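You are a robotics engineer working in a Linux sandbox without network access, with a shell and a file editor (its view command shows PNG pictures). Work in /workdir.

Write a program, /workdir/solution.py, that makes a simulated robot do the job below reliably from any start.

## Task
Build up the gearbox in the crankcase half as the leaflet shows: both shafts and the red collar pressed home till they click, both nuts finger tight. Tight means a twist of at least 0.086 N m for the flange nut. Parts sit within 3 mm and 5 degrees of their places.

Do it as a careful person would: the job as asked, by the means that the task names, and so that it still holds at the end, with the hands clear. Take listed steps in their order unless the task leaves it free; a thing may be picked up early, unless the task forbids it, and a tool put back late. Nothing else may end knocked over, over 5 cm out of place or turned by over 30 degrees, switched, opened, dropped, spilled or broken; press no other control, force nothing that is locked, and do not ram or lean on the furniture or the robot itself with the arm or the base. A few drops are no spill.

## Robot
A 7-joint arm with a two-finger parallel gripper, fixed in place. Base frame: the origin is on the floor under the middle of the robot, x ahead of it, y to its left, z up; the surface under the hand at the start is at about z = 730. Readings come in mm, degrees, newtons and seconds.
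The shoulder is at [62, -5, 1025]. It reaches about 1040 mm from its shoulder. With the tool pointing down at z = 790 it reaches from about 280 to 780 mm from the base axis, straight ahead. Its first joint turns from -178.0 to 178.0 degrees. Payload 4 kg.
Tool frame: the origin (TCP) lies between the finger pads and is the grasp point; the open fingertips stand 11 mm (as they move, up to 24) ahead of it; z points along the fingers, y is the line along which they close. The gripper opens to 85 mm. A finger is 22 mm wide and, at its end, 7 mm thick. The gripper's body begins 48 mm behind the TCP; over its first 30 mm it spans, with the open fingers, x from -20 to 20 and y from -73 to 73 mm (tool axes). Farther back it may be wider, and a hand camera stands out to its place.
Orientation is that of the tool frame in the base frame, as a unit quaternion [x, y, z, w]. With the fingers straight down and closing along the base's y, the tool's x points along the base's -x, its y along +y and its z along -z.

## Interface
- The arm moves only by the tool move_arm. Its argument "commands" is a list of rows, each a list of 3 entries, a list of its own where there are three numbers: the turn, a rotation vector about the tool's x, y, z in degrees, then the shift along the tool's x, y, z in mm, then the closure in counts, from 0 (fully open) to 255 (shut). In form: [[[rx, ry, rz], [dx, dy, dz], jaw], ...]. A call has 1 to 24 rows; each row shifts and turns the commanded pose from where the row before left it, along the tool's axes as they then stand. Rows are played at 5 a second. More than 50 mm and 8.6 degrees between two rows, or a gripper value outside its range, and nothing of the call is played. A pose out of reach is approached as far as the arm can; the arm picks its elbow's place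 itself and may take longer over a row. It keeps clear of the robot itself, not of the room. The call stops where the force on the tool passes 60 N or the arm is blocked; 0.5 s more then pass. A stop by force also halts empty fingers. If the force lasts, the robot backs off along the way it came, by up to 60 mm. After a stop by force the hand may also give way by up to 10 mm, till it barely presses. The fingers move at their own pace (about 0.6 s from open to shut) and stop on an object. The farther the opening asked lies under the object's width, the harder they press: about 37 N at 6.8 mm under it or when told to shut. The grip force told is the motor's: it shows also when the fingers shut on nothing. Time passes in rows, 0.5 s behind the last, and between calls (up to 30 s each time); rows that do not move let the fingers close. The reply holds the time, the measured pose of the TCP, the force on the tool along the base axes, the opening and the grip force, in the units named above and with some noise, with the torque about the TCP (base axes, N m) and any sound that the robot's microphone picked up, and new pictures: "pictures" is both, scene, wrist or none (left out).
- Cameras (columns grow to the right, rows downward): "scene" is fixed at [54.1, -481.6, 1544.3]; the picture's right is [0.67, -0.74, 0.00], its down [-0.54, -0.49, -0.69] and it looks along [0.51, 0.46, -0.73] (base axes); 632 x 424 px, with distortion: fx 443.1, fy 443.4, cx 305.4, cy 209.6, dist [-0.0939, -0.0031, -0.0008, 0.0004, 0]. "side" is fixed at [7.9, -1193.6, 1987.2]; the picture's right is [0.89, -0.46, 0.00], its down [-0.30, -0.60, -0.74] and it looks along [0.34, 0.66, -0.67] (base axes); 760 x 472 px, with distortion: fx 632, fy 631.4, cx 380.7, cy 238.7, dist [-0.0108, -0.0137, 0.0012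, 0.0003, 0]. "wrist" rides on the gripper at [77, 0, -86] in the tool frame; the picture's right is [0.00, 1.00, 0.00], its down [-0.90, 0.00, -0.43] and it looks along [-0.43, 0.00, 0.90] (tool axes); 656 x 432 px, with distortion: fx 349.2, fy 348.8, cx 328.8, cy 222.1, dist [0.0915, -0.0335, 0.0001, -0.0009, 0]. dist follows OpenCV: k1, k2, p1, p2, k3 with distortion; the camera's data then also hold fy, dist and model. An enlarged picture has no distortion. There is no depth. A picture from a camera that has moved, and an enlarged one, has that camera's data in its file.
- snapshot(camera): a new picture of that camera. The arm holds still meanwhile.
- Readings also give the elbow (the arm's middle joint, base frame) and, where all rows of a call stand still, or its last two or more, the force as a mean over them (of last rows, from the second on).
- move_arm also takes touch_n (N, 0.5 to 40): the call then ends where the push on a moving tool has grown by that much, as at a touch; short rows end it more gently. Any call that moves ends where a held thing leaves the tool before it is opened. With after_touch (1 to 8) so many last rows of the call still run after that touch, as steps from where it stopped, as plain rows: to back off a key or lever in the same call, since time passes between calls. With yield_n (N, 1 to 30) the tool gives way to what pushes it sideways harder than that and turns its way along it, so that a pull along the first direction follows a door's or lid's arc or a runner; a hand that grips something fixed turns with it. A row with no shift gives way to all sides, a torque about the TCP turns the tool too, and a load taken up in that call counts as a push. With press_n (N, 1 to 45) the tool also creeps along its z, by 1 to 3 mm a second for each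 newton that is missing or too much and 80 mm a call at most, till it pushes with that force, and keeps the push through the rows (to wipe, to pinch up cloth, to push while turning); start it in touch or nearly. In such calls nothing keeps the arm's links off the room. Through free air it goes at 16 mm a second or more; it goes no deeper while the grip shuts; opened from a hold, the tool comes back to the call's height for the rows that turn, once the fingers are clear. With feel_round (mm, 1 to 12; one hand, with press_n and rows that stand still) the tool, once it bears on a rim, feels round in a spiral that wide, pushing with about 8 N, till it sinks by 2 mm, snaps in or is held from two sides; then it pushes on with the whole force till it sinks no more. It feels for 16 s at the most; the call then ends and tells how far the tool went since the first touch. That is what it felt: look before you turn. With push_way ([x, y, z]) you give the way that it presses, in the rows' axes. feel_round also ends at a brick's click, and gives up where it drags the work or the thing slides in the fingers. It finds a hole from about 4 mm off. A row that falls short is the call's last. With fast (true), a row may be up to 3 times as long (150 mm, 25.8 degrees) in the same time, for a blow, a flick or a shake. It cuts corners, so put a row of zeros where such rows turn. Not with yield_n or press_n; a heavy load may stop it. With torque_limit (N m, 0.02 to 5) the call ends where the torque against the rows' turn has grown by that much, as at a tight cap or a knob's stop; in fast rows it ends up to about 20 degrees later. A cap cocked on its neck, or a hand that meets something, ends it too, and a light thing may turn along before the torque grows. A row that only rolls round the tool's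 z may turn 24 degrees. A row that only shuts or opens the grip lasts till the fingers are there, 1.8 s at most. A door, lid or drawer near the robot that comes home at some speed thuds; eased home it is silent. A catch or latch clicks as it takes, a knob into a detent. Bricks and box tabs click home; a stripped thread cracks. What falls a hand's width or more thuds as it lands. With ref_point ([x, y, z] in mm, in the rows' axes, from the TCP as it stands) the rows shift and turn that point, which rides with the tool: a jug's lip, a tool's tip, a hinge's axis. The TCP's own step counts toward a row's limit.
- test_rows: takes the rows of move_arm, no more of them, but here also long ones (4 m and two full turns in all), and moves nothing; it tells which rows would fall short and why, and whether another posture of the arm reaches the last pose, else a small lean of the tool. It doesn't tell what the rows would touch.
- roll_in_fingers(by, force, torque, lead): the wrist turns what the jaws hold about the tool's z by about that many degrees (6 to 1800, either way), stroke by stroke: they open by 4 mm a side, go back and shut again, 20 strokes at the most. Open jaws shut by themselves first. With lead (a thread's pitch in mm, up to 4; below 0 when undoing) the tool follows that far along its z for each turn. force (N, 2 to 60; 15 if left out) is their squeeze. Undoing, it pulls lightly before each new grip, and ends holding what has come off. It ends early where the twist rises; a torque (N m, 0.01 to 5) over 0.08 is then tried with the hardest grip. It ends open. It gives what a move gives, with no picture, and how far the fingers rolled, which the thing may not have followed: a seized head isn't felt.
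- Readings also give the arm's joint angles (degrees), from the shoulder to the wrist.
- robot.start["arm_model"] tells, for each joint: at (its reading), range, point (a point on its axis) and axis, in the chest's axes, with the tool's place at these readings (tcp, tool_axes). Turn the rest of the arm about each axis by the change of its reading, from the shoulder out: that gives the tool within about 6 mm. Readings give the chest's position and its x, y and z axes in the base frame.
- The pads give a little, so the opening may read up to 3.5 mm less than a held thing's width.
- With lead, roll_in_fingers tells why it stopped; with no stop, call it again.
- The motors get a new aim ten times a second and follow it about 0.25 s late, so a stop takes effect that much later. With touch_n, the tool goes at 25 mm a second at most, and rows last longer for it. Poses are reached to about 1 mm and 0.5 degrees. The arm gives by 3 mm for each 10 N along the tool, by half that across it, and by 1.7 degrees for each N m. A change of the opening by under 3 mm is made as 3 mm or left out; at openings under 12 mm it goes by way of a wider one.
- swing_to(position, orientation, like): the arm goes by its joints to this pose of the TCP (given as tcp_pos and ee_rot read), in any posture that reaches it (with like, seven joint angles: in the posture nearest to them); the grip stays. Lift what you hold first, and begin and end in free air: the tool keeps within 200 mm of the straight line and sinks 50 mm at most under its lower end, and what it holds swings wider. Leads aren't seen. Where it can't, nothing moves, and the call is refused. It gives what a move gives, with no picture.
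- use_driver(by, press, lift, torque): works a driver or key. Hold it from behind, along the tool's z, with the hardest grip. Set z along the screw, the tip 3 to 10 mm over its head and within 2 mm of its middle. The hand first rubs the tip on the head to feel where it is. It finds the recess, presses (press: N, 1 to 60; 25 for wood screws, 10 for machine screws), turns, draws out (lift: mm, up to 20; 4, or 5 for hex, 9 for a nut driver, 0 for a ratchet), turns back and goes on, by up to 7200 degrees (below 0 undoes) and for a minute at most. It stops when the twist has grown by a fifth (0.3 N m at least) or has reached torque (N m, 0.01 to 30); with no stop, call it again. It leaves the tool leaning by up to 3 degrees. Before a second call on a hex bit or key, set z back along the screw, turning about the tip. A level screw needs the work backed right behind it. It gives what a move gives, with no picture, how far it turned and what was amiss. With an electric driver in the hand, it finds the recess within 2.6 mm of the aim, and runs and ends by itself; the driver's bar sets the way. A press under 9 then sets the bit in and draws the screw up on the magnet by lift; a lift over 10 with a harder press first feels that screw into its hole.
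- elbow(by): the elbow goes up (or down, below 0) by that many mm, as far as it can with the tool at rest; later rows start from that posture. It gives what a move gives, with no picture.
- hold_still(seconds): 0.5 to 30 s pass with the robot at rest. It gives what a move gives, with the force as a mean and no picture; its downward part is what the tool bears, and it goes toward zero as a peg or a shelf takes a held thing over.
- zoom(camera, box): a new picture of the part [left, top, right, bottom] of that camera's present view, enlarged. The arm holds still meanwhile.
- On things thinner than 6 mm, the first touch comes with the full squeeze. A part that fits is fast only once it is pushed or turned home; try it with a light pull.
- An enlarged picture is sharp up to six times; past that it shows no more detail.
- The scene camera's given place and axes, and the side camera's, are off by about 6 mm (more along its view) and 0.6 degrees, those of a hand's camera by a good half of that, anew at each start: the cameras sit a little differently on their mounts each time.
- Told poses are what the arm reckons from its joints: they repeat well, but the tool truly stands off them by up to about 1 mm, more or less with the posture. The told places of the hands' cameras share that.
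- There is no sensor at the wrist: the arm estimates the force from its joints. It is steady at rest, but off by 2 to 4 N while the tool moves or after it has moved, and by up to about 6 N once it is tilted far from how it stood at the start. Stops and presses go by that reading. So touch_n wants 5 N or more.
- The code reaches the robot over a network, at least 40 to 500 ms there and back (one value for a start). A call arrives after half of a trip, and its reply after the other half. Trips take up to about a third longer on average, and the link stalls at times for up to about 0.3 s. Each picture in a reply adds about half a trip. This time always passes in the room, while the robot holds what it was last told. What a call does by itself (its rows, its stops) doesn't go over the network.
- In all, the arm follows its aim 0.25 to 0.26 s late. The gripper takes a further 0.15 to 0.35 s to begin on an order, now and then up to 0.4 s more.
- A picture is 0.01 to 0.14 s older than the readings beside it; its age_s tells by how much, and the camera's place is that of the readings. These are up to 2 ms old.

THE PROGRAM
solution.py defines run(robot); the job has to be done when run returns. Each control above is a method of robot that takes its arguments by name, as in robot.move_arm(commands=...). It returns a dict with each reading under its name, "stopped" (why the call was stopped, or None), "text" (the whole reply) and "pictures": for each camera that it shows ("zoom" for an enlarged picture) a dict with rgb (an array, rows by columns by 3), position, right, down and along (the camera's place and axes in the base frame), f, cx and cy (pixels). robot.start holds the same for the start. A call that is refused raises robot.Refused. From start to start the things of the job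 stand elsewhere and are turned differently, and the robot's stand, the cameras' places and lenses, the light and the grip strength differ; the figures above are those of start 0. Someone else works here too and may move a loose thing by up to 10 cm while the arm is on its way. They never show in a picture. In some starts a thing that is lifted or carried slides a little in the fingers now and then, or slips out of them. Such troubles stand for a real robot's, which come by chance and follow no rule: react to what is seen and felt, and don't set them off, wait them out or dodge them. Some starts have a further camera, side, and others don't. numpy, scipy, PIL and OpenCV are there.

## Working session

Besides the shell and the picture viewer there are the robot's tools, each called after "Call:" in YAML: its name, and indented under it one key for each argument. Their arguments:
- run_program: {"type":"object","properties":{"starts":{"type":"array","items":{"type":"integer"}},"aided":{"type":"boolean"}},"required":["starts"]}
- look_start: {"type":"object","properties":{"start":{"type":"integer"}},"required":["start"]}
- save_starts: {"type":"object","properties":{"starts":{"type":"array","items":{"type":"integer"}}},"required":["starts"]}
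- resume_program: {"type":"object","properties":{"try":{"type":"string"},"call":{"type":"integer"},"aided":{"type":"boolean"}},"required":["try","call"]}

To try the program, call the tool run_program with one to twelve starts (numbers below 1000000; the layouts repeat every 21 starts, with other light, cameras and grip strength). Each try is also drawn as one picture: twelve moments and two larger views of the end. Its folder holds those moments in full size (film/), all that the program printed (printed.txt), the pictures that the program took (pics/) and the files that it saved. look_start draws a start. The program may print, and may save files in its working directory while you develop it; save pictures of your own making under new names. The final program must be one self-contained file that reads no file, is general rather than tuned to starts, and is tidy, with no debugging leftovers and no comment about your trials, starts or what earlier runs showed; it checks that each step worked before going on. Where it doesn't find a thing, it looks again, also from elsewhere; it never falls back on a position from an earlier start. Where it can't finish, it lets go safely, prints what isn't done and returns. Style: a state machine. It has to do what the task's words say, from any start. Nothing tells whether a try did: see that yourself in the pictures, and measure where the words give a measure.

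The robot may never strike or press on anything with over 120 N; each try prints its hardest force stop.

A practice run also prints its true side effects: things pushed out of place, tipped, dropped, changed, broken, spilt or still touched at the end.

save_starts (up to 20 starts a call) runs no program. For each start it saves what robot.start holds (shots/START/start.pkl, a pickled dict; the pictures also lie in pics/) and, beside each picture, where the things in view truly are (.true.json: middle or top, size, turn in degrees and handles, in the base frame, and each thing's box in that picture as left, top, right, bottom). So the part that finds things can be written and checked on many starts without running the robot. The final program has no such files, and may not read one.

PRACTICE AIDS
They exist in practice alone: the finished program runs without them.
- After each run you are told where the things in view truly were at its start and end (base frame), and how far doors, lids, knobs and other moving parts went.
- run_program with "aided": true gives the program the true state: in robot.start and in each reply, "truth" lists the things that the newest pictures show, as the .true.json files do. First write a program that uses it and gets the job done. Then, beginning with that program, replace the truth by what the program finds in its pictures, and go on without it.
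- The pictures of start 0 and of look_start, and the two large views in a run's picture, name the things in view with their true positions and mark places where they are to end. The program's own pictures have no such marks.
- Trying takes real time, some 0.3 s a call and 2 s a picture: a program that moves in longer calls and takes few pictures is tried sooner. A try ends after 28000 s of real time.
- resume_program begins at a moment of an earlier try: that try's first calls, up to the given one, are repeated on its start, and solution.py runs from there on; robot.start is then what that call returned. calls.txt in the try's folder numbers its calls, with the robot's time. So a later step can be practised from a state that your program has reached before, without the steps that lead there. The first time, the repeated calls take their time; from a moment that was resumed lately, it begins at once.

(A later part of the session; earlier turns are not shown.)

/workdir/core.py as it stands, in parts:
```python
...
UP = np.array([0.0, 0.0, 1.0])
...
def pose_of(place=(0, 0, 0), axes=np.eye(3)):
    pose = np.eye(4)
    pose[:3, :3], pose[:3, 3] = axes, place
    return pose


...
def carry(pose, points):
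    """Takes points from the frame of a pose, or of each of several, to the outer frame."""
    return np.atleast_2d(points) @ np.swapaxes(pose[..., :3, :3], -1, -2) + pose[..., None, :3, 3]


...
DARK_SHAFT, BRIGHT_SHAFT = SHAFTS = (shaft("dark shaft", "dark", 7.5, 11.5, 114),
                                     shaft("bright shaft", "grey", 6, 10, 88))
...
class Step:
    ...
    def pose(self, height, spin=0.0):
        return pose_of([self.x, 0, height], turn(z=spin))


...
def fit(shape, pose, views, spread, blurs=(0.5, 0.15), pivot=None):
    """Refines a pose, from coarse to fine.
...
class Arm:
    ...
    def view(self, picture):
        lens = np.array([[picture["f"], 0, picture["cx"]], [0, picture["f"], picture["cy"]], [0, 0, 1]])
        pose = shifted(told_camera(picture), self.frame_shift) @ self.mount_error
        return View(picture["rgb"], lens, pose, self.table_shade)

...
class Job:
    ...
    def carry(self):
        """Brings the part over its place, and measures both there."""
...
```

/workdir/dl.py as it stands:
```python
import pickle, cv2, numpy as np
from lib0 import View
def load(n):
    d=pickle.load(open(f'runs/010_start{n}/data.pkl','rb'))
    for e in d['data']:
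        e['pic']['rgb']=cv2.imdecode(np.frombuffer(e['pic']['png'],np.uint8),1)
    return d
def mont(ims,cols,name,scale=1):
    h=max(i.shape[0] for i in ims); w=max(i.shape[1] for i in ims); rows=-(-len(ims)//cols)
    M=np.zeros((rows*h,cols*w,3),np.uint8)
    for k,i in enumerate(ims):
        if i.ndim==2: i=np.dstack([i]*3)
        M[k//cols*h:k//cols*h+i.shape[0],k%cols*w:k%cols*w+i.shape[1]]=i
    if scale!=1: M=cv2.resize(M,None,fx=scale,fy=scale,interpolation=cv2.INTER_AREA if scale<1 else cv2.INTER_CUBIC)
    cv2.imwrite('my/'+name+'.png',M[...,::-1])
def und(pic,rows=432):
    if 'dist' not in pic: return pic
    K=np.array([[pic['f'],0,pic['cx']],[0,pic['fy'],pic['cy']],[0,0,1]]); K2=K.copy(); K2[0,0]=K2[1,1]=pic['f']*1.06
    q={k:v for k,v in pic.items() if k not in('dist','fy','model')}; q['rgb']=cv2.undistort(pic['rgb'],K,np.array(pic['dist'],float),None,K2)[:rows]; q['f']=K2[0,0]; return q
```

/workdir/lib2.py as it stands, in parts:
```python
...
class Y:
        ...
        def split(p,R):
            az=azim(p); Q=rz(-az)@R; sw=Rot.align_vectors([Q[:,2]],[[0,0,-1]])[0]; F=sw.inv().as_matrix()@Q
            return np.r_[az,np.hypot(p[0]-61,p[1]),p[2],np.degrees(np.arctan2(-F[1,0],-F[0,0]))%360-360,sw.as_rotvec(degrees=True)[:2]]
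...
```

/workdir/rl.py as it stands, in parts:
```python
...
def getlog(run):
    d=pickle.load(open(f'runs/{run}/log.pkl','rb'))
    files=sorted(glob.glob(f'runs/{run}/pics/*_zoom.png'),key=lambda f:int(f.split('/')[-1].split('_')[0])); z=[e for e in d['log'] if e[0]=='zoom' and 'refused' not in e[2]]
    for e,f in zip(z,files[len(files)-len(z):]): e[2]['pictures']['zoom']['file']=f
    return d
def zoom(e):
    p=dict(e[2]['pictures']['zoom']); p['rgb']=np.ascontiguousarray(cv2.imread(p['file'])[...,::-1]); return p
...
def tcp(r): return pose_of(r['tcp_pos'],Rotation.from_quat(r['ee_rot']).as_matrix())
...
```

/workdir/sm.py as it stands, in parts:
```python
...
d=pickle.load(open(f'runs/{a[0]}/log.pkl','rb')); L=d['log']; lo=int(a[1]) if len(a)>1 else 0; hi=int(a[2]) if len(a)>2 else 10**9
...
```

Call:
run_program:
  starts: [4,6,10,11,12,18,9,14]

```text
start 4: the program ran to its end; ended at 601 s after 342 calls; force stops 0; side effects: none; picture: runs/028_start4/film.png
truly, at the start (base frame, mm): crankcase half middle [621.0, -15.0, 787.0], turned -89.0 degrees; red ringed bright gear middle [518.0, -21.0, 736.0], turned -8.0 degrees; red ringed dark gear middle [758.0, 345.0, 736.0], turned -123.0 degrees; yellow ringed bright gear middle [619.0, 239.0, 736.0], turned 59.0 degrees; yellow ringed dark gear middle [608.0, -182.0, 736.0], turned -164.0 degrees; green ringed bright gear middle [391.0, -32.0, 736.0], turned -94.0 degrees; green ringed dark gear middle [504.0, 53.0, 736.0], turned 100.0 degrees; blue ringed bright gear middle [486.0, 180.0, 736.0], turned 73.0 degrees; blue ringed dark gear middle [701.0, -277.0, 736.0], turned 75.0 degrees; small bronze spacer middle [457.0, -213.0, 735.0], turned -153.0 degrees; large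 bronze spacer middle [809.0, 274.0, 735.0], turned 89.0 degrees; distance tube middle [822.0, 140.0, 757.0], turned -54.0 degrees; distance tube middle [759.0, -303.0, 757.0], turned -58.0 degrees; bearing bridge middle [746.0, 13.0, 735.0], turned -83.0 degrees; black oil seal middle [539.0, -373.0, 734.0], turned -108.0 degrees; front sprocket middle [732.0, -197.0, 735.0], turned -40.0 degrees
truly, at the end (base frame, mm): crankcase half middle [621.0, -15.0, 787.0], turned -89.0 degrees; red ringed bright gear middle [518.0, -21.0, 736.0], turned -8.0 degrees; red ringed dark gear middle [758.0, 345.0, 736.0], turned -123.0 degrees; yellow ringed bright gear middle [619.0, 239.0, 736.0], turned 59.0 degrees; yellow ringed dark gear middle [608.0, -182.0, 736.0], turned -164.0 degrees; green ringed bright gear middle [391.0, -32.0, 736.0], turned -94.0 degrees; green ringed dark gear middle [504.0, 53.0, 736.0], turned 100.0 degrees; blue ringed bright gear middle [486.0, 180.0, 736.0], turned 73.0 degrees; blue ringed dark gear middle [701.0, -277.0, 736.0], turned 75.0 degrees; small bronze spacer middle [457.0, -213.0, 735.0], turned -153.0 degrees; large bronze spacer middle [809.0, 274.0, 735.0], turned 89.0 degrees; distance tube middle [822.0, 140.0, 757.0], turned -54.0 degrees; distance tube middle [759.0, -303.0, 757.0], turned -58.0 degrees; bearing bridge middle [746.0, 13.0, 735.0], turned -83.0 degrees; black oil seal middle [539.0, -373.0, 734.0], turned -108.0 degrees; front sprocket middle [732.0, -197.0, 735.0], turned -40.0 degrees
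The dark shaft slipped from the fingers.
The dark shaft is in place: it clicked.
The bright shaft slipped from the fingers.
The bright shaft slipped from the fingers.
The bright shaft is in place: it clicked.

start 6: the program ran to its end; ended at 1394 s after 752 calls; force stops 0; side effects: none; picture: runs/028_start6/film.png
truly, at the start (base frame, mm): crankcase half middle [605.0, 1.0, 787.0], turned -91.0 degrees; red ringed bright gear middle [743.0, -220.0, 736.0], turned -137.0 degrees; red ringed dark gear middle [582.0, 358.0, 736.0], turned 143.0 degrees; yellow ringed bright gear middle [559.0, 249.0, 736.0], turned -141.0 degrees; yellow ringed dark gear middle [469.0, -189.0, 736.0], turned -13.0 degrees; green ringed bright gear middle [616.0, -279.0, 736.0], turned -169.0 degrees; green ringed dark gear middle [793.0, 186.0, 736.0], turned -83.0 degrees; blue ringed bright gear middle [427.0, 54.0, 736.0], turned -89.0 degrees; blue ringed dark gear middle [452.0, -82.0, 736.0], turned -86.0 degrees; small bronze spacer middle [743.0, -285.0, 735.0], turned 160.0 degrees; large bronze spacer middle [748.0, 314.0, 735.0], turned 123.0 degrees; distance tube middle [737.0, 85.0, 757.0], turned 40.0 degrees; distance tube middle [613.0, -399.0, 757.0], turned -92.0 degrees; bearing bridge middle [749.0, -63.0, 735.0], turned -84.0 degrees; black oil seal middle [565.0, -170.0, 734.0], turned 129.0 degrees; front sprocket middle [887.0, -298.0, 735.0], turned 78.0 degrees
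truly, at the end (base frame, mm): crankcase half middle [605.0, 1.0, 787.0], turned -91.0 degrees; red ringed bright gear middle [743.0, -220.0, 736.0], turned -137.0 degrees; red ringed dark gear middle [582.0, 358.0, 736.0], turned 143.0 degrees; yellow ringed bright gear middle [559.0, 249.0, 736.0], turned -141.0 degrees; yellow ringed dark gear middle [469.0, -189.0, 736.0], turned -13.0 degrees; green ringed bright gear middle [616.0, -279.0, 736.0], turned -169.0 degrees; green ringed dark gear middle [797.0, 179.0, 736.0], turned -84.0 degrees; blue ringed bright gear middle [427.0, 54.0, 736.0], turned -89.0 degrees; blue ringed dark gear middle [452.0, -82.0, 736.0], turned -86.0 degrees; small bronze spacer middle [743.0, -285.0, 735.0], turned 160.0 degrees; large bronze spacer middle [748.0, 314.0, 735.0], turned 123.0 degrees; distance tube middle [737.0, 85.0, 757.0], turned 40.0 degrees; distance tube middle [613.0, -399.0, 757.0], turned -92.0 degrees; bearing bridge middle [749.0, -63.0, 735.0], turned -84.0 degrees; black oil seal middle [565.0, -170.0, 734.0], turned 129.0 degrees; front sprocket middle [887.0, -298.0, 735.0], turned 78.0 degrees
The dark shaft slipped from the fingers.
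The dark shaft is in place: it clicked.
The bright shaft slipped from the fingers.
Not done: bright shaft

start 10: the program ran to its end; ended at 594 s after 384 calls; force stops 0; side effects: none; picture: runs/028_start10/film.png
truly, at the start (base frame, mm): crankcase half middle [638.0, 8.0, 787.0], turned -91.0 degrees; red ringed bright gear middle [494.0, -305.0, 736.0], turned 166.0 degrees; red ringed dark gear middle [341.0, 210.0, 736.0], turned -32.0 degrees; yellow ringed bright gear middle [661.0, 298.0, 736.0], turned 103.0 degrees; yellow ringed dark gear middle [490.0, -154.0, 736.0], turned 152.0 degrees; green ringed bright gear middle [613.0, -297.0, 736.0], turned -70.0 degrees; green ringed dark gear middle [526.0, 220.0, 736.0], turned 83.0 degrees; blue ringed bright gear middle [475.0, 30.0, 736.0], turned 124.0 degrees; blue ringed dark gear middle [558.0, -385.0, 736.0], turned 46.0 degrees; small bronze spacer middle [467.0, -70.0, 735.0], turned 82.0 degrees; large bronze spacer middle [503.0, 152.0, 735.0], turned -174.0 degrees; distance tube middle [594.0, 199.0, 757.0], turned -30.0 degrees; distance tube middle [412.0, -223.0, 757.0], turned 61.0 degrees; bearing bridge middle [810.0, -23.0, 735.0], turned -85.0 degrees; black oil seal middle [679.0, -369.0, 734.0], turned 176.0 degrees; front sprocket middle [764.0, -217.0, 735.0], turned -172.0 degrees
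truly, at the end (base frame, mm): crankcase half middle [638.0, 8.0, 787.0], turned -91.0 degrees; red ringed bright gear middle [494.0, -305.0, 736.0], turned 166.0 degrees; red ringed dark gear middle [341.0, 210.0, 736.0], turned -32.0 degrees; yellow ringed bright gear middle [661.0, 298.0, 736.0], turned 103.0 degrees; yellow ringed dark gear middle [490.0, -154.0, 736.0], turned 152.0 degrees; green ringed bright gear middle [613.0, -297.0, 736.0], turned -70.0 degrees; green ringed dark gear middle [526.0, 220.0, 736.0], turned 83.0 degrees; blue ringed bright gear middle [475.0, 30.0, 736.0], turned 124.0 degrees; blue ringed dark gear middle [558.0, -385.0, 736.0], turned 46.0 degrees; small bronze spacer middle [467.0, -70.0, 735.0], turned 82.0 degrees; large bronze spacer middle [503.0, 152.0, 735.0], turned -174.0 degrees; distance tube middle [594.0, 199.0, 757.0], turned -30.0 degrees; distance tube middle [412.0, -223.0, 757.0], turned 61.0 degrees; bearing bridge middle [810.0, -23.0, 735.0], turned -85.0 degrees; black oil seal middle [679.0, -369.0, 734.0], turned 176.0 degrees; front sprocket middle [764.0, -217.0, 735.0], turned -172.0 degrees
The dark shaft slipped from the fingers.
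The dark shaft is in place: it clicked.
The bright shaft slipped from the fingers.
The bright shaft slipped from the fingers.
The bright shaft is in place: it clicked.

start 11: the program ran to its end; ended at 531 s after 316 calls; force stops 0; side effects: none; picture: runs/028_start11/film.png
truly, at the start (base frame, mm): crankcase half middle [620.0, 27.0, 787.0], turned -88.0 degrees; red ringed bright gear middle [515.0, 68.0, 736.0], turned 79.0 degrees; red ringed dark gear middle [862.0, 380.0, 736.0], turned 103.0 degrees; yellow ringed bright gear middle [745.0, 382.0, 736.0], turned -105.0 degrees; yellow ringed dark gear middle [817.0, 153.0, 736.0], turned 56.0 degrees; green ringed bright gear middle [620.0, -149.0, 736.0], turned -33.0 degrees; green ringed dark gear middle [414.0, 307.0, 736.0], turned 8.0 degrees; blue ringed bright gear middle [569.0, 182.0, 736.0], turned -99.0 degrees; blue ringed dark gear middle [478.0, 131.0, 736.0], turned 99.0 degrees; small bronze spacer middle [495.0, -315.0, 735.0], turned -141.0 degrees; large bronze spacer middle [524.0, 391.0, 735.0], turned -159.0 degrees; distance tube middle [495.0, 208.0, 757.0], turned -146.0 degrees; distance tube middle [732.0, -101.0, 757.0], turned 151.0 degrees; bearing bridge middle [740.0, 50.0, 735.0], turned -90.0 degrees; black oil seal middle [490.0, -61.0, 734.0], turned 86.0 degrees; front sprocket middle [483.0, -131.0, 735.0], turned -13.0 degrees
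truly, at the end (base frame, mm): crankcase half middle [620.0, 27.0, 787.0], turned -89.0 degrees; red ringed bright gear middle [515.0, 68.0, 736.0], turned 79.0 degrees; red ringed dark gear middle [862.0, 380.0, 736.0], turned 103.0 degrees; yellow ringed bright gear middle [745.0, 382.0, 736.0], turned -105.0 degrees; yellow ringed dark gear middle [817.0, 153.0, 736.0], turned 56.0 degrees; green ringed bright gear middle [620.0, -149.0, 736.0], turned -33.0 degrees; green ringed dark gear middle [414.0, 307.0, 736.0], turned 8.0 degrees; blue ringed bright gear middle [569.0, 182.0, 736.0], turned -99.0 degrees; blue ringed dark gear middle [478.0, 131.0, 736.0], turned 99.0 degrees; small bronze spacer middle [495.0, -315.0, 735.0], turned -141.0 degrees; large bronze spacer middle [524.0, 391.0, 735.0], turned -159.0 degrees; distance tube middle [495.0, 208.0, 757.0], turned -146.0 degrees; distance tube middle [732.0, -101.0, 757.0], turned 151.0 degrees; bearing bridge middle [740.0, 50.0, 735.0], turned -90.0 degrees; black oil seal middle [490.0, -61.0, 734.0], turned 86.0 degrees; front sprocket middle [483.0, -131.0, 735.0], turned -13.0 degrees
The dark shaft slipped from the fingers.
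The dark shaft is in place: it clicked.
The bright shaft slipped from the fingers.
The bright shaft is in place: it clicked.

start 12: the program ran to its end; ended at 597 s after 331 calls; force stops 0; side effects: none; picture: runs/028_start12/film.png
truly, at the start (base frame, mm): crankcase half middle [597.0, -66.0, 787.0], turned -180.0 degrees; red ringed bright gear middle [399.0, -324.0, 736.0], turned 149.0 degrees; red ringed dark gear middle [554.0, 309.0, 736.0], turned 13.0 degrees; yellow ringed bright gear middle [523.0, 121.0, 736.0], turned 39.0 degrees; yellow ringed dark gear middle [445.0, -254.0, 736.0], turned 91.0 degrees; green ringed bright gear middle [738.0, -219.0, 736.0], turned -177.0 degrees; green ringed dark gear middle [809.0, 105.0, 736.0], turned 171.0 degrees; blue ringed bright gear middle [649.0, 88.0, 736.0], turned -141.0 degrees; blue ringed dark gear middle [592.0, -196.0, 736.0], turned -141.0 degrees; small bronze spacer middle [770.0, -303.0, 735.0], turned 114.0 degrees; large bronze spacer middle [584.0, 97.0, 735.0], turned 174.0 degrees; distance tube middle [424.0, 98.0, 757.0], turned 72.0 degrees; distance tube middle [560.0, -258.0, 757.0], turned 18.0 degrees; bearing bridge middle [788.0, -65.0, 735.0], turned -110.0 degrees; black oil seal middle [502.0, -372.0, 734.0], turned 103.0 degrees; front sprocket middle [717.0, -432.0, 735.0], turned -33.0 degrees
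truly, at the end (base frame, mm): crankcase half middle [598.0, -66.0, 787.0], turned -180.0 degrees; red ringed bright gear middle [399.0, -324.0, 736.0], turned 149.0 degrees; red ringed dark gear middle [554.0, 309.0, 736.0], turned 13.0 degrees; yellow ringed bright gear middle [523.0, 121.0, 736.0], turned 39.0 degrees; yellow ringed dark gear middle [445.0, -254.0, 736.0], turned 91.0 degrees; green ringed bright gear middle [738.0, -219.0, 736.0], turned -177.0 degrees; green ringed dark gear middle [806.0, 90.0, 736.0], turned 126.0 degrees; blue ringed bright gear middle [649.0, 88.0, 736.0], turned -141.0 degrees; blue ringed dark gear middle [592.0, -196.0, 736.0], turned -141.0 degrees; small bronze spacer middle [770.0, -303.0, 735.0], turned 114.0 degrees; large bronze spacer middle [584.0, 97.0, 735.0], turned 174.0 degrees; distance tube middle [424.0, 98.0, 757.0], turned 72.0 degrees; distance tube middle [560.0, -258.0, 757.0], turned 18.0 degrees; bearing bridge middle [788.0, -65.0, 735.0], turned -110.0 degrees; black oil seal middle [502.0, -372.0, 734.0], turned 103.0 degrees; front sprocket middle [717.0, -432.0, 735.0], turned -33.0 degrees
The dark shaft slipped from the fingers.
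The dark shaft is in place: it clicked.
The bright shaft slipped from the fingers.
The bright shaft slipped from the fingers.
The bright shaft is in place: it clicked.

start 18: the program ran to its end; ended at 372 s after 211 calls; force stops 0; side effects: none; picture: runs/028_start18/film.png
truly, at the start (base frame, mm): crankcase half middle [608.0, -68.0, 787.0], turned -94.0 degrees; red ringed bright gear middle [494.0, 26.0, 736.0], turned 23.0 degrees; red ringed dark gear middle [812.0, 178.0, 736.0], turned -19.0 degrees; yellow ringed bright gear middle [461.0, 115.0, 736.0], turned -12.0 degrees; yellow ringed dark gear middle [492.0, -336.0, 736.0], turned -13.0 degrees; green ringed bright gear middle [487.0, -431.0, 736.0], turned -168.0 degrees; green ringed dark gear middle [448.0, 412.0, 736.0], turned -26.0 degrees; blue ringed bright gear middle [814.0, 82.0, 736.0], turned 11.0 degrees; blue ringed dark gear middle [475.0, -69.0, 736.0], turned 4.0 degrees; small bronze spacer middle [483.0, -160.0, 735.0], turned 165.0 degrees; large bronze spacer middle [502.0, 284.0, 735.0], turned 101.0 degrees; distance tube middle [489.0, 235.0, 757.0], turned 1.0 degrees; distance tube middle [617.0, -330.0, 757.0], turned -70.0 degrees; bearing bridge middle [743.0, -76.0, 735.0], turned 86.0 degrees; black oil seal middle [613.0, -423.0, 734.0], turned 156.0 degrees; front sprocket middle [655.0, -228.0, 735.0], turned 3.0 degrees
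truly, at the end (base frame, mm): crankcase half middle [608.0, -68.0, 787.0], turned -94.0 degrees; red ringed bright gear middle [494.0, 26.0, 736.0], turned 23.0 degrees; red ringed dark gear middle [812.0, 178.0, 736.0], turned -19.0 degrees; yellow ringed bright gear middle [461.0, 115.0, 736.0], turned -12.0 degrees; yellow ringed dark gear middle [492.0, -335.0, 736.0], turned -17.0 degrees; green ringed bright gear middle [487.0, -431.0, 736.0], turned -168.0 degrees; green ringed dark gear middle [448.0, 412.0, 736.0], turned -26.0 degrees; blue ringed bright gear middle [814.0, 82.0, 736.0], turned 11.0 degrees; blue ringed dark gear middle [475.0, -69.0, 736.0], turned 4.0 degrees; small bronze spacer middle [483.0, -160.0, 735.0], turned 165.0 degrees; large bronze spacer middle [502.0, 284.0, 735.0], turned 101.0 degrees; distance tube middle [489.0, 235.0, 757.0], turned 1.0 degrees; distance tube middle [617.0, -330.0, 757.0], turned -70.0 degrees; bearing bridge middle [743.0, -76.0, 735.0], turned 86.0 degrees; black oil seal middle [613.0, -423.0, 734.0], turned 156.0 degrees; front sprocket middle [655.0, -228.0, 735.0], turned 3.0 degrees
The dark shaft slipped from the fingers.
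The dark shaft slipped from the fingers.
The dark shaft is in place: it clicked.
The bright shaft slipped from the fingers.
The bright shaft slipped from the fingers.
The bright shaft is in place: it clicked.

start 9: the program ran to its end; ended at 737 s after 407 calls; force stops 0; side effects: none; picture: runs/028_start9/film.png
truly, at the start (base frame, mm): crankcase half middle [593.0, -144.0, 787.0], turned -84.0 degrees; red ringed bright gear middle [458.0, -366.0, 736.0], turned -94.0 degrees; red ringed dark gear middle [420.0, -186.0, 736.0], turned -139.0 degrees; yellow ringed bright gear middle [788.0, 138.0, 736.0], turned -84.0 degrees; yellow ringed dark gear middle [445.0, -463.0, 736.0], turned 144.0 degrees; green ringed bright gear middle [779.0, -398.0, 736.0], turned 52.0 degrees; green ringed dark gear middle [463.0, 66.0, 736.0], turned -145.0 degrees; blue ringed bright gear middle [564.0, 165.0, 736.0], turned 75.0 degrees; blue ringed dark gear middle [591.0, -512.0, 736.0], turned 164.0 degrees; small bronze spacer middle [694.0, -320.0, 735.0], turned 93.0 degrees; large bronze spacer middle [716.0, -9.0, 735.0], turned 36.0 degrees; distance tube middle [571.0, 11.0, 757.0], turned -148.0 degrees; distance tube middle [396.0, -369.0, 757.0], turned 84.0 degrees; bearing bridge middle [739.0, -163.0, 735.0], turned -90.0 degrees; black oil seal middle [674.0, -533.0, 734.0], turned 135.0 degrees; front sprocket middle [628.0, -426.0, 735.0], turned -167.0 degrees
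truly, at the end (base frame, mm): crankcase half middle [593.0, -144.0, 787.0], turned -84.0 degrees; red ringed bright gear middle [458.0, -366.0, 736.0], turned -94.0 degrees; red ringed dark gear middle [420.0, -186.0, 736.0], turned -139.0 degrees; yellow ringed bright gear middle [788.0, 138.0, 736.0], turned -84.0 degrees; yellow ringed dark gear middle [445.0, -463.0, 736.0], turned 144.0 degrees; green ringed bright gear middle [779.0, -398.0, 736.0], turned 52.0 degrees; green ringed dark gear middle [463.0, 66.0, 736.0], turned -145.0 degrees; blue ringed bright gear middle [564.0, 165.0, 736.0], turned 75.0 degrees; blue ringed dark gear middle [591.0, -512.0, 736.0], turned 164.0 degrees; small bronze spacer middle [694.0, -320.0, 735.0], turned 93.0 degrees; large bronze spacer middle [716.0, -9.0, 735.0], turned 36.0 degrees; distance tube middle [571.0, 11.0, 757.0], turned -148.0 degrees; distance tube middle [396.0, -369.0, 757.0], turned 84.0 degrees; bearing bridge middle [739.0, -163.0, 735.0], turned -90.0 degrees; black oil seal middle [674.0, -533.0, 734.0], turned 135.0 degrees; front sprocket middle [628.0, -426.0, 735.0], turned -167.0 degrees
The dark shaft slipped from the fingers.
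The dark shaft is in place: it clicked.
The bright shaft slipped from the fingers.
The bright shaft is in place: it clicked.

start 14: the program ran to its end; ended at 716 s after 366 calls; force stops 0; side effects: none; picture: runs/028_start14/film.png
truly, at the start (base frame, mm): crankcase half middle [617.0, 48.0, 787.0], turned -92.0 degrees; red ringed bright gear middle [435.0, -225.0, 736.0], turned 8.0 degrees; red ringed dark gear middle [801.0, 429.0, 736.0], turned 26.0 degrees; yellow ringed bright gear middle [355.0, 198.0, 736.0], turned 77.0 degrees; yellow ringed dark gear middle [433.0, 87.0, 736.0], turned 173.0 degrees; green ringed bright gear middle [484.0, -66.0, 736.0], turned 80.0 degrees; green ringed dark gear middle [446.0, 192.0, 736.0], turned -89.0 degrees; blue ringed bright gear middle [559.0, 212.0, 736.0], turned -159.0 degrees; blue ringed dark gear middle [521.0, -234.0, 736.0], turned 25.0 degrees; small bronze spacer middle [681.0, -203.0, 735.0], turned 25.0 degrees; large bronze spacer middle [560.0, 347.0, 735.0], turned 168.0 degrees; distance tube middle [661.0, 228.0, 757.0], turned 81.0 degrees; distance tube middle [753.0, -150.0, 757.0], turned 141.0 degrees; bearing bridge middle [756.0, 6.0, 735.0], turned -95.0 degrees; black oil seal middle [512.0, -325.0, 734.0], turned -172.0 degrees; front sprocket middle [572.0, -145.0, 735.0], turned 7.0 degrees
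truly, at the end (base frame, mm): crankcase half middle [617.0, 48.0, 787.0], turned -92.0 degrees; red ringed bright gear middle [435.0, -225.0, 736.0], turned 8.0 degrees; red ringed dark gear middle [801.0, 429.0, 736.0], turned 26.0 degrees; yellow ringed bright gear middle [355.0, 198.0, 736.0], turned 77.0 degrees; yellow ringed dark gear middle [433.0, 87.0, 736.0], turned 173.0 degrees; green ringed bright gear middle [484.0, -66.0, 736.0], turned 80.0 degrees; green ringed dark gear middle [446.0, 192.0, 736.0], turned -89.0 degrees; blue ringed bright gear middle [559.0, 211.0, 736.0], turned -160.0 degrees; blue ringed dark gear middle [521.0, -234.0, 736.0], turned 25.0 degrees; small bronze spacer middle [681.0, -203.0, 735.0], turned 25.0 degrees; large bronze spacer middle [560.0, 347.0, 735.0], turned 168.0 degrees; distance tube middle [635.0, 181.0, 741.0], turned -61.0 degrees; distance tube middle [753.0, -150.0, 757.0], turned 141.0 degrees; bearing bridge middle [756.0, 6.0, 735.0], turned -95.0 degrees; black oil seal middle [512.0, -325.0, 734.0], turned -172.0 degrees; front sprocket middle [572.0, -145.0, 735.0], turned 7.0 degrees
The dark shaft slipped from the fingers.
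The dark shaft is in place: it clicked.
The bright shaft slipped from the fingers.
The bright shaft slipped from the fingers.
The bright shaft is in place: it clicked.
```

```bash
cd /workdir; for s in 4 6 10 11 12 18 9 14; do echo "== $s"; python3 sm.py 028_start$s | sed -E 's/([A-Z]{3})[A-Z_]*@/\1@/g; s/stopped in row [0-9]+: //g; s/level=/l=/g' | grep -v "^$" | cut -c1-1100; done
```

```text
== 4
dark..; dark shaft t40: FIN@29 PIC@32 CAR@37 DROP dark shaft CHE@41 l=None l=None FIN@48 PIC@51 CAR@56 THR@60 CHE@65 l=None l=None FIN@73 SUR@89 FIN@113 CHE@113 l=None l=None FIN@119 RUM@135 SUR@171 FIN@189 CHE@189 l=None l=None FIN@195 RUM@211 PIC@223 CAR@231 THR@237 [243 it sank and be] CHE@246 l=2.5 PRE@252 <snap> CHE@261 l=1.25 NEX@267
bright shaft t466: FIN@267 PIC@270 CAR@275 DROP bright shaft CHE@279 l=None l=None FIN@287 PIC@290 CAR@295 [296 the held thing] CHE@296 l=None l=None FIN@303 PIC@306 CAR@313 THR@319 CHE@324 l=2.5 PRE@329 <snap> CHE@335 l=1.25 NEX@341
 t598: FIN@341
== 6
dark..; dark shaft t44: FIN@29 PIC@32 CAR@37 DROP dark shaft CHE@41 l=None l=None FIN@48 SUR@64 FIN@88 CHE@88 l=None l=None FIN@94 PIC@101 CAR@111 SET@114 FIN@118 PIC@123 CAR@129 THR@135 CHE@143 l=3.0 PRE@148 <snap> CHE@157 l=1.5 NEX@163
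bright shaft t294: FIN@163 PIC@166 CAR@171 DROP bright shaft CHE@175 l=None l=None FIN@183 PIC@186 CAR@191 THR@195 CHE@202 l=None l=None FIN@210 SUR@226 FIN@244 CHE@244 l=None l=None FIN@250 RUM@266 SUR@308 FIN@333 CHE@333 l=None l=None FIN@339 RUM@355 SUR@391 FIN@409 CHE@409 l=None l=None FIN@415 RUM@431 SUR@480 FIN@504 CHE@504 l=None l=None FIN@510 RUM@526 SUR@568 FIN@586 CHE@586 l=None l=None FIN@592 RUM@608 SUR@644 FIN@668 CHE@668 l=None l=None FIN@674 RUM@690 SUR@727 FIN@745 CHE@745 l=None l=None FIN@751
== 10
dark..; dark shaft t39: FIN@29 PIC@32 CAR@37 DROP dark shaft CHE@41 l=None l=None FIN@48 SUR@64 FIN@88 CHE@88 l=None l=None FIN@94 RUM@110 PIC@122 CAR@129 THR@135 CHE@143 l=2.0 PRE@149 <snap> CHE@158 l=1.25 NEX@164
bright shaft t256: FIN@164 PIC@167 CAR@173 DROP bright shaft CHE@177 l=None l=None FIN@185 SUR@201 FIN@219 CHE@219 l=None l=None FIN@225 RUM@241 PIC@253 CAR@262 [263 the held thing] CHE@263 l=None l=None FIN@271 SUR@287 FIN@311 CHE@311 l=None l=None FIN@317 RUM@333 PIC@345 CAR@352 THR@358 CHE@362 l=3.0 PRE@367 <snap> CHE@377 l=1.25 NEX@383
 t590: FIN@383
== 11
dark..; dark shaft t42: FIN@29 PIC@32 CAR@37 DROP dark shaft CHE@41 l=None l=None FIN@48 PIC@51 CAR@56 THR@60 CHE@65 l=None l=None FIN@73 SUR@90 FIN@115 CHE@115 l=None l=None FIN@121 RUM@137 PIC@149 CAR@156 THR@162 CHE@167 l=2.75 PRE@172 <snap> CHE@181 l=1.5 NEX@187
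bright shaft t333: FIN@187 PIC@190 CAR@195 DROP bright shaft CHE@199 l=None l=None FIN@207 SUR@223 FIN@241 CHE@241 l=None l=None FIN@247 RUM@263 PIC@275 CAR@281 THR@287 CHE@295 l=2.75 PRE@300 <snap> CHE@309 l=1.75 NEX@315
 t528: FIN@315
== 12
dark..; dark shaft t39: FIN@29 PIC@32 CAR@37 DROP dark shaft CHE@41 l=None l=None FIN@48 PIC@51 CAR@57 THR@64 CAR@71 THR@78 CHE@83 l=3.0 PRE@88 <snap> CHE@95 l=2.0 NEX@101
bright shaft t189: FIN@101 PIC@104 CAR@109 DROP bright shaft CHE@113 l=None l=None FIN@121 SUR@137 FIN@155 CHE@155 l=None l=None FIN@161 RUM@177 PIC@189 CAR@197 <thud> [201 the held thin] CHE@201 l=None l=None FIN@208 SUR@224 FIN@248 CHE@248 l=None l=None FIN@254 RUM@270 PIC@282 CAR@290 THR@296 CAR@299 THR@305 CHE@309 l=2.0 PRE@314 <snap> CHE@324 l=1.25 NEX@330
 t592: FIN@330
== 18
dark..; dark shaft t41: FIN@29 PIC@32 CAR@37 DROP dark shaft CHE@41 l=None l=None FIN@48 PIC@51 CAR@56 CAR@60 SET@62 <thud> [64 the held thin] CHE@64 l=None l=None FIN@72 PIC@83 CAR@89 UNB@93 UNB@97 CAR@100 THR@106 CHE@113 l=2.75 PRE@118 <snap> CHE@123 l=1.0 NEX@129
bright shaft t220: FIN@129 PIC@132 CAR@137 DROP bright shaft CHE@141 l=None l=None FIN@149 PIC@152 CAR@158 [159 the held thing] CHE@159 l=None l=None FIN@166 PIC@169 CAR@176 THR@182 CHE@190 l=2.5 PRE@195 <snap> CHE@204 l=1.5 NEX@210
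 t369: FIN@210
== 9
dark..; dark shaft t45: FIN@29 PIC@32 CAR@37 DROP dark shaft CHE@41 l=None l=4.75 PRE@48 CHE@57 l=None l=None FIN@65 PIC@68 CAR@76 THR@80 CHE@88 l=None l=None FIN@96 SUR@112 FIN@137 CHE@137 l=None l=None FIN@143 RUM@159 SUR@189 FIN@207 CHE@207 l=None l=None FIN@213 RUM@229 PIC@241 CAR@247 THR@253 CHE@261 l=2.5 PRE@267 <snap> CHE@273 l=1.5 NEX@279
bright shaft t520: FIN@279 PIC@282 CAR@287 DROP bright shaft CHE@291 l=None l=None FIN@299 SUR@315 FIN@333 CHE@333 l=None l=None FIN@339 RUM@355 PIC@367 CAR@373 THR@379 CHE@386 l=2.75 PRE@391 <snap> CHE@400 l=1.75 NEX@406
 t733: FIN@406
== 14
dark..; dark shaft t47: FIN@29 PIC@32 CAR@38 DROP dark shaft CHE@42 l=None l=None FIN@49 PIC@52 CAR@57 CAR@61 THR@66 CHE@74 l=None l=None FIN@82 SUR@98 FIN@122 CHE@122 l=None l=None FIN@128 RUM@144 SUR@186 FIN@204 CHE@204 l=None l=None FIN@210 RUM@226 PIC@244 CAR@252 THR@258 CHE@263 l=2.75 PRE@269 <snap> CHE@279 l=1.5 NEX@285
bright shaft t543: FIN@285 PIC@288 CAR@293 DROP bright shaft CHE@297 l=None l=None FIN@305 PIC@308 CAR@318 <thud> [319 the held thing] CHE@319 l=None l=None FIN@326 PIC@329 CAR@337 THR@343 CHE@349 l=2.0 PRE@354 <snap> CHE@359 l=1.5 NEX@365
 t712: FIN@365
```

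```bash
cd /workdir && cat > zz.py <<'E'
"""dev: zz.py name RUN:call,call ..."""
from rl import *
ims=[]
for a in sys.argv[2:]:
    run,cs=a.split(':'); L=getlog(run)['log']
    for c in cs.split(','):
        lo,hi=(c.split('-')*2)[:2]
        for i in range(int(lo),int(hi)+1):
            if L[i][0]=='zoom':
                im=zoom(L[i])['rgb'].copy(); cv2.putText(im,run.split('t')[-1]+':'+str(i),(5,28),0,1,(255,255,0),2); ims.append(im)
mont(ims,4,sys.argv[1],0.5)
E
python3 zz.py a 028_start6:184-206 028_start4:49-69 028_start11:49-69; python3 sm.py 028_start6 183 203 -v | cut -c1-250;  python3 sm.py 028_start4 48 66 -v | cut -c1-250
```

```text
183 zoom [212, 52, 454, 214]
 level=None
bright shaft t329: FIND@183
184 move 10  t340 [688.8 227.7 987. ] F [-0.4 -1.8  0.6] w85.2   
185 zoom [125, 0, 530, 270]
186 zoom [228, 81, 424, 211]
 (bright shaft 1.00 1.00 0.2 d0.1) (bright shaft 1.02 1.00 0.2 d0.5) (bright shaft 0.74 0.72 0.2 d0.5) (bright shaft 0.74 0.71 0.2 d0.4)
bright shaft t340: PICK@186
187 move 1  t344 [688.7 227.7 986.8] F [-0.4 -1.8  0.7] w21.2   
188 move 11  t347 [700.6 238.6 899. ] F [ 0.2 -1.7  2.3] w21.2   
189 move 5 {'touch_n': 9} t349 [701.1 237.7 858.2] F [1.1 0.3 1.4] w21.2   
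190 move 12 {'touch_n': 9} t352 [701.5 237.6 823.5] F [ 0.1 -1.4  1.4] w21.2   
191 move 1  t354 [701.5 237.6 823.7] F [-0.3 -1.5  1. ] w12.1   
bright shaft t354: CARRY@191
192 move 8  t356 [701.  237.9 958.1] F [-1.  -2.7 -0.6] w12.1   
193 move 9  t358 [606.7  21.1 956. ] F [ 0.9 -2.6  0.3] w12.1   
194 zoom [125, 0, 530, 270]
 (case 1.24 0.98 0.3 d0.3)
195 zoom [176, 152, 494, 364]
 (bright shaft 0.82 0.85 0.0 d1.9) (bright shaft 0.96 0.86 0.0 d3.9) (bright shaft 0.85 0.86 0.0 d1.4) (bright shaft 0.74 0.66 0.1 d5.3) (bright shaft 0.63 0.66 0.1 d0.6) (bright shaft 0.75 0.51 0.0 d3.6) (bright shaft 0.66 0.51 0.0 d0.7) (bright sha
bright shaft t358: THREAD@195
196 move 12 {'touch_n': 9} t365 [606.3  20.9 841.7] F [-1.1 -0.2  0.4] w12.1   
197 move 2  t366 [607.1  20.  843. ] F [-0.7  0.3  0.5] w12.1   
198 move 2  t368 [606.9  20.2 841.2] F [0.2 0.5 1.5] w12.1   
199 move 2  t369 [607.   20.  842.3] F [0.4 0.4 1.4] w12.1   
200 move 7 {'touch_n': 6} t371 [606.4  19.7 832.5] F [-0.3 -0.5  2.1] w12.1   
201 move 3 {'touch_n': 6} t372 [606.8  19.5 828. ] F [-1.1 -0.4  1.7] w12.1   
202 move 1  t373 [606.7  19.6 828.1] F [-1.1 -0.4  2.7] w21.6   
bright shaft t373: CHECK@202
203 move 6  t375 [606.6  19.9 899.7] F [ 0. -2.  0.] w21.9   

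48 zoom [193, 44, 477, 234]
 level=None
dark shaft t76: FIND@48
49 move 9  t85 [695.7 190.3 985.8] F [-1.   3.4 -0.5] w85.2   
50 zoom [125, 0, 530, 270]
51 zoom [206, 60, 464, 232]
 (dark shaft 1.04 0.99 0.0 d1.0) (dark shaft 1.05 0.99 0.0 d1.2) (dark shaft 0.76 0.60 0.1 d0.2) (dark shaft 0.76 0.60 0.1 d0.2)
dark shaft t85: PICK@51
52 move 1  t88 [695.7 190.2 986. ] F [-1.   3.4 -0.4] w24.4   
53 move 16  t92 [717.8 194.5 898.4] F [-0.9  2.9  1.1] w24.4   
54 move 2 {'touch_n': 9} t93 [717.9 195.5 883.7] F [-0.2  2.7  0.7] w24.4   
55 move 12 {'touch_n': 9} t96 [718.3 196.1 849.8] F [0.2 2.2 0.4] w24.4   
56 move 1  t98 [718.5 196.1 849.8] F [0.8 1.8 1. ] w14.8   
dark shaft t98: CARRY@56
57 move 8  t100 [718.1 195.3 984.5] F [-0.5  3.8 -1. ] w14.8   
58 move 21  t104 [622.4 -37.6 981.1] F [-0.2  2.7 -2.7] w14.8   
59 zoom [125, 0, 530, 270]
 (case 1.30 0.96 0.4 d0.3)
60 zoom [163, 132, 509, 362]
 (dark shaft 0.85 1.00 0.0 d3.6) (dark shaft 1.06 0.99 0.0 d6.0) (dark shaft 0.91 0.99 0.0 d0.2) (dark shaft 0.68 0.97 0.1 d12.7) (dark shaft 0.56 0.97 0.1 d0.4) (dark shaft 0.65 1.00 0.0 d1.6) (dark shaft 0.56 0.99 0.1 d0.3) (dark shaft 0.57 0.98 0.
dark shaft t104: THREAD@60
61 move 12 {'touch_n': 9} t111 [622.9 -34.1 867.6] F [-2.3  1.3 -1.5] w14.8   
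62 move 2  t112 [623.  -32.6 866.6] F [-2.4  0.8 -0.8] w14.8   
63 move 6 {'touch_n': 6} t114 [623.2 -33.1 856.8] F [-0.3  2.5 -2.4] w14.8   
64 move 2 {'touch_n': 6} t115 [623.8 -32.9 853.8] F [-1.   2.7  0.8] w14.8   
65 move 1  t116 [623.6 -33.  852.6] F [ 0.1  3.8 -0.3] w24.0   
dark shaft t116: CHECK@65
66 move 5  t117 [623.  -32.7 899.5] F [-0.2  0.5  1.4] w24.0   
```

View /workdir/my/a.png

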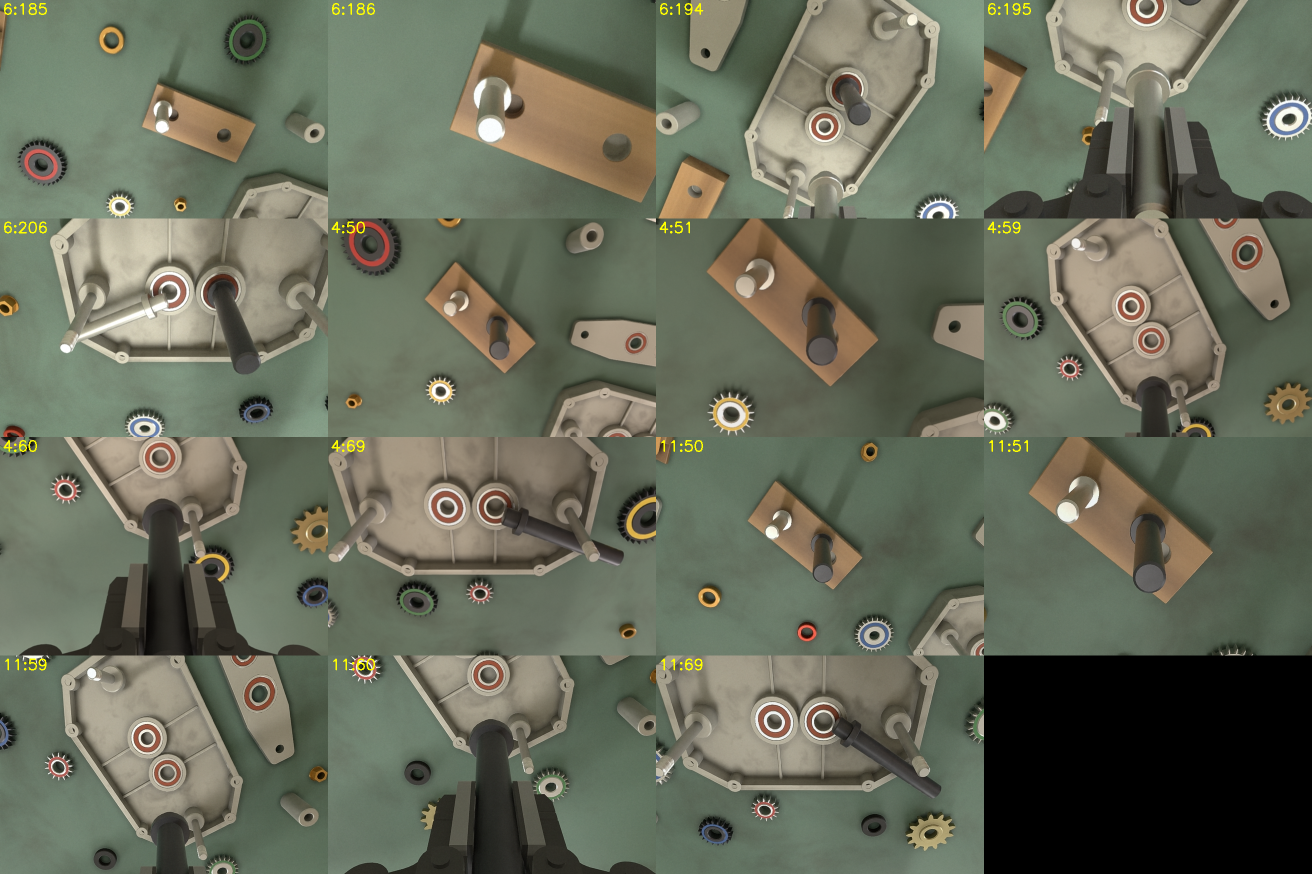

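```bash
cd /workdir && ulimit -v 3000000 && cat > t71.py <<'E'
from rl import *
import core
def camera(d):
    """mount error and frame shift as the run had them: from own()"""
def job(run,upto=29):
    from own import own
    return own(run,upto,'find')
def desc(H,p,h):
    q=np.linalg.inv(H)@p; a=q[:3,2]; top=carry(q,UP*h)[0]
    return 'ang %.1f top(%.1f %.1f %.1f)'%(np.degrees(np.arctan2(a[0],-a[2])),*top)
if __name__=='__main__':
  for run,calls in (('028_start6',[195]),('028_start4',[60]),('028_start11',[60]),('028_start9',[80]),('028_start14',[61,66]),('028_start12',[64,71])):
    j=job(run); d=getlog(run); L=d['log']
    for i in calls:
        F=[n for n in d['notes'] if n[0]==i and n[1]=='fit']
        if not F: print('nofit',run,i); continue
        part=DARK_SHAFT if 'dark' in F[0][2] else BRIGHT_SHAFT; shape=part.shape; pivot=UP*np.mean(part.hold)
        H=tcp([e for e in L[:i] if e[0]!='zoom'][-1][2]); v=j.arm.view(zoom(L[i])); pose=F[0][5]
        print(run,i,'expected',desc(H,pose,shape.height),'kept %.2f slid %.2f'%(F[0][3],F[2][3]),desc(H,F[2][6],shape.height))
        for s in (-10,-5,5,10,15):
            p=pose@pose_of(s*UP)
            m=fit(shape,p,[v],[2,0.7,2,0,1,1],(0.7,0.3,0.15),pivot)
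            print('   ',s,'%.2f %.2f'%(m.edges,m.colours),desc(H,m.pose,shape.height))
E
time python3 t71.py; python3 sm.py 028_start6 250 310 -f | cut -c1-3000; python3 zz.py a 028_start6:267-290
```

```text
end state
028_start6 195 expected ang -0.1 top(-1.0 0.0 -6.3) kept 0.82 slid 0.85 ang 0.0 top(-5.1 0.2 -6.2)
    -10 0.74 0.83 ang 0.4 top(-5.4 0.2 1.2)
    -5 0.82 0.85 ang -0.4 top(-4.0 -0.1 -4.2)
    5 0.86 0.86 ang 0.2 top(-3.1 -0.1 -10.1)
    10 0.98 0.93 ang -0.3 top(-2.0 -0.1 -15.5)
    15 1.07 0.94 ang -0.7 top(-0.8 -0.1 -19.1)
end state
028_start4 60 expected ang -0.1 top(0.9 0.0 -6.2) kept 0.85 slid 0.91 ang 0.6 top(-3.6 0.4 -4.4)
    -10 0.87 1.00 ang 0.9 top(-3.4 0.4 1.5)
    -5 0.89 1.00 ang 0.3 top(-3.1 0.4 -2.3)
    5 0.97 1.00 ang 0.3 top(-2.9 0.4 -8.6)
    10 1.05 1.00 ang -0.9 top(-2.9 0.3 -14.1)
    15 1.10 1.00 ang -1.2 top(-2.0 0.1 -17.5)
end state
028_start11 60 expected ang -0.3 top(-0.3 -0.0 -5.5) kept 0.74 slid 0.87 ang 2.5 top(1.8 0.6 -8.0)
    -10 0.72 0.99 ang 1.3 top(-4.0 0.4 2.3)
    -5 0.74 0.97 ang 0.7 top(-3.5 0.4 -1.5)
    5 0.92 0.99 ang 1.4 top(1.3 0.6 -11.6)
    10 0.97 0.99 ang 0.2 top(0.9 0.6 -16.2)
    15 1.04 0.98 ang 0.1 top(0.7 0.6 -22.2)
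end state
028_start9 80 expected ang -0.2 top(-1.0 -0.0 -4.5) kept 0.77 slid 0.84 ang 2.1 top(1.3 0.0 -7.8)
    -10 0.70 0.96 ang -0.3 top(0.1 0.1 3.8)
    -5 0.79 0.99 ang 2.0 top(-0.0 -0.0 -3.5)
    5 0.87 0.99 ang 1.1 top(0.7 0.0 -10.4)
    10 0.88 0.99 ang 0.5 top(0.8 0.1 -14.2)
    15 1.01 0.99 ang -0.3 top(0.0 0.1 -21.7)
end state
028_start14 61 expected ang 7.3 top(3.7 0.0 -3.7) kept 0.74 slid 0.74 ang 8.5 top(3.8 0.4 -6.5)
    -10 0.72 0.99 ang 8.9 top(-0.0 0.4 4.2)
    -5 0.72 0.99 ang 8.5 top(1.2 0.4 -0.0)
    5 0.75 0.98 ang 7.4 top(3.0 0.3 -9.1)
    10 0.81 0.98 ang 8.7 top(6.8 -0.0 -12.5)
    15 0.85 0.98 ang 7.5 top(7.3 -0.1 -19.1)
028_start14 66 expected ang 11.5 top(6.8 0.1 -1.3) kept 0.79 slid 0.74 ang 15.5 top(15.5 0.3 -4.2)
    -10 0.79 0.99 ang 12.3 top(4.7 -0.3 7.4)
    -5 0.79 0.99 ang 12.0 top(5.7 -0.3 3.7)
    5 0.77 0.98 ang 10.8 top(7.8 -0.3 -6.3)
    10 0.78 0.98 ang 10.3 top(9.3 -0.1 -11.5)
    15 0.79 0.98 ang 10.1 top(10.6 -0.0 -15.9)
end state
028_start12 64 expected ang -28.2 top(-18.9 -0.3 16.2) kept 1.13 slid 1.14 ang -25.6 top(-14.5 -0.5 17.1)
    -10 1.03 0.99 ang -27.0 top(-17.2 -0.4 20.6)
    -5 1.07 0.99 ang -26.5 top(-16.1 -0.5 19.2)
    5 1.16 0.97 ang -28.3 top(-18.0 -0.5 14.5)
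    10 1.08 0.94 ang -29.4 top(-19.0 -0.6 12.2)
    15 0.89 0.94 ang -28.5 top(-22.6 -0.6 5.4)
nofit 028_start12 71
 level=None
bright shaft t440: FIND@250 (bright shaft 0.63 1.00 0.6 d0.8) (bright shaft 0.65 0.99 0.6 d1.8) (bright shaft 0.51 0.98 0.5 d1.1) (bright shaft 0.52 0.98 0.5 d1.2) (bright shaft 0.73 0.98 0.6 d1.1) (bright shaft 0.74 0.98 0.6 d1.7) (bright shaft 0.71 0.98 0.5 d1.7) (bright shaft 0.72 0.98 0.5 d2.1) (bright shaft 0.54 0.85 0.9 d0.3) (bright shaft 0.55 0.86 0.9 d1.3) (bright shaft 0.68 0.86 0.7 d4.9) (bright shaft 0.60 0.88 0.9 d2.1) (bright shaft 0.58 0.91 0.9 d0.2) (bright shaft 0.59 0.92 0.9 d0.3) (bright shaft 0.59 0.88 0.9 d0.2) (bright shaft 0.59 0.88 0.9 d0.1) (bright shaft 0.57 0.90 0.9 d0.6) (bright shaft 0.58 0.92 0.9 d0.5) (bright shaft 0.60 0.89 0.9 d0.7) (bright shaft 0.60 0.89 0.9 d0.7) (bright shaft 0.55 0.84 0.9 d0.8) (bright shaft 0.59 0.88 0.9 d2.9) (bright shaft 0.54 0.84 0.9 d0.6) (bright shaft 0.57 0.84 0.9 d4.4) (bright shaft 0.55 0.91 0.9 d1.3) (bright shaft 0.55 0.91 0.9 d1.4) (bright shaft 0.67 0.86 0.7 d4.7) (bright shaft 0.60 0.88 0.9 d2.1) (bright shaft 0.59 0.87 0.9 d0.2) (bright shaft 0.60 0.86 0.9 d0.0) (bright shaft 0.59 0.91 0.9 d0.6) (bright shaft 0.59 0.91 0.9 d0.6) RUMMAGE@266 (bright shaft 0.58 0.81 0.7 d6.1) (bright shaft 0.65 0.94 0.3 d5.1) (bright shaft 0.65 0.89 0.2 d4.0) (bright shaft 0.66 0.90 0.3 d5.2) (bright shaft 0.55 0.84 0.0 d0.5) (bright shaft 0.91 0.89 0.4 d2.9) (bright shaft 0.62 0.86 0.4 d2.8) (bright shaft 0.56 0.68 0.0 d3.0) (bright shaft 0.81 1.00 0.0 d3.1) (bright shaft 0.68 0.97 0.2 d10.8) (bright shaft 0.53 0.93 0.4 d3.3) (bright shaft 0.53 0.90 0.4 d3.4) (bright shaft 0.42 0.95 0.3 d5.1) (bright shaft 0.46 0.91 0.3 d8.6) (bright shaft 0.50 0.96 0.1 d8.8) (bright shaft 0.44 0.95 0.1 d2.8)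 (bright shaft 0.46 0.93 0.1 d4.3) (bright shaft 0.40 0.90 0.1 d4.4) (bright shaft 0.68 0.90 0.8 d6.3) (bright shaft 0.61 0.80 0.8 d2.2) (bright shaft 0.65 0.92 0.1 d4.0) (bright shaft 0.47 0.96 0.6 d2.5) (bright shaft 0.55 0.96 0.1 d1.5) (bright shaft 0.45 0.92 0.2 d8.1) (bright shaft 0.58 0.84 0.4 d3.5) (bright shaft 0.50 0.89 0.7 d8.4) (bright shaft 0.50 0.97 0.6 d3.8) (bright shaft 0.62 0.88 0.5 d5.9) (bright shaft 0.52 0.91 0.9 d3.5) (bright shaft 0.56 0.86 0.8 d2.9) (bright shaft 0.49 0.88 0.9 d2.9) (bright shaft 0.57 0.86 0.8 d2.4) (bright shaft 0.65 0.81 0.6 d7.1) (bright shaft 0.44 0.89 0.6 d6.2) (bright shaft 0.60 0.67 0.4 d3.5) (bright shaft 0.47 0.86 0.6 d4.0) (bright shaft 0.47 0.85 0.6 d3.1) (bright shaft 0.57 0.81 0.6 d11.4) (bright shaft 0.51 0.71 0.3 d8.5) (bright shaft 0.60 0.57 0.3 d5.2) (bright shaft 0.51 0.50 0.3 d4.0) (bright shaft 0.49 0.76 0.3 d7.7) (bright shaft 0.57 0.84 0.7 d3.4) (bright shaft 0.57 0.81 0.7 d2.7) (bright shaft 0.52 0.79 0.6 d3.2) (bright shaft 0.52 0.78 0.7 d3.6) SURVEY@308

real	0m57.242s
user	1m50.882s
sys	0m0.892s
```

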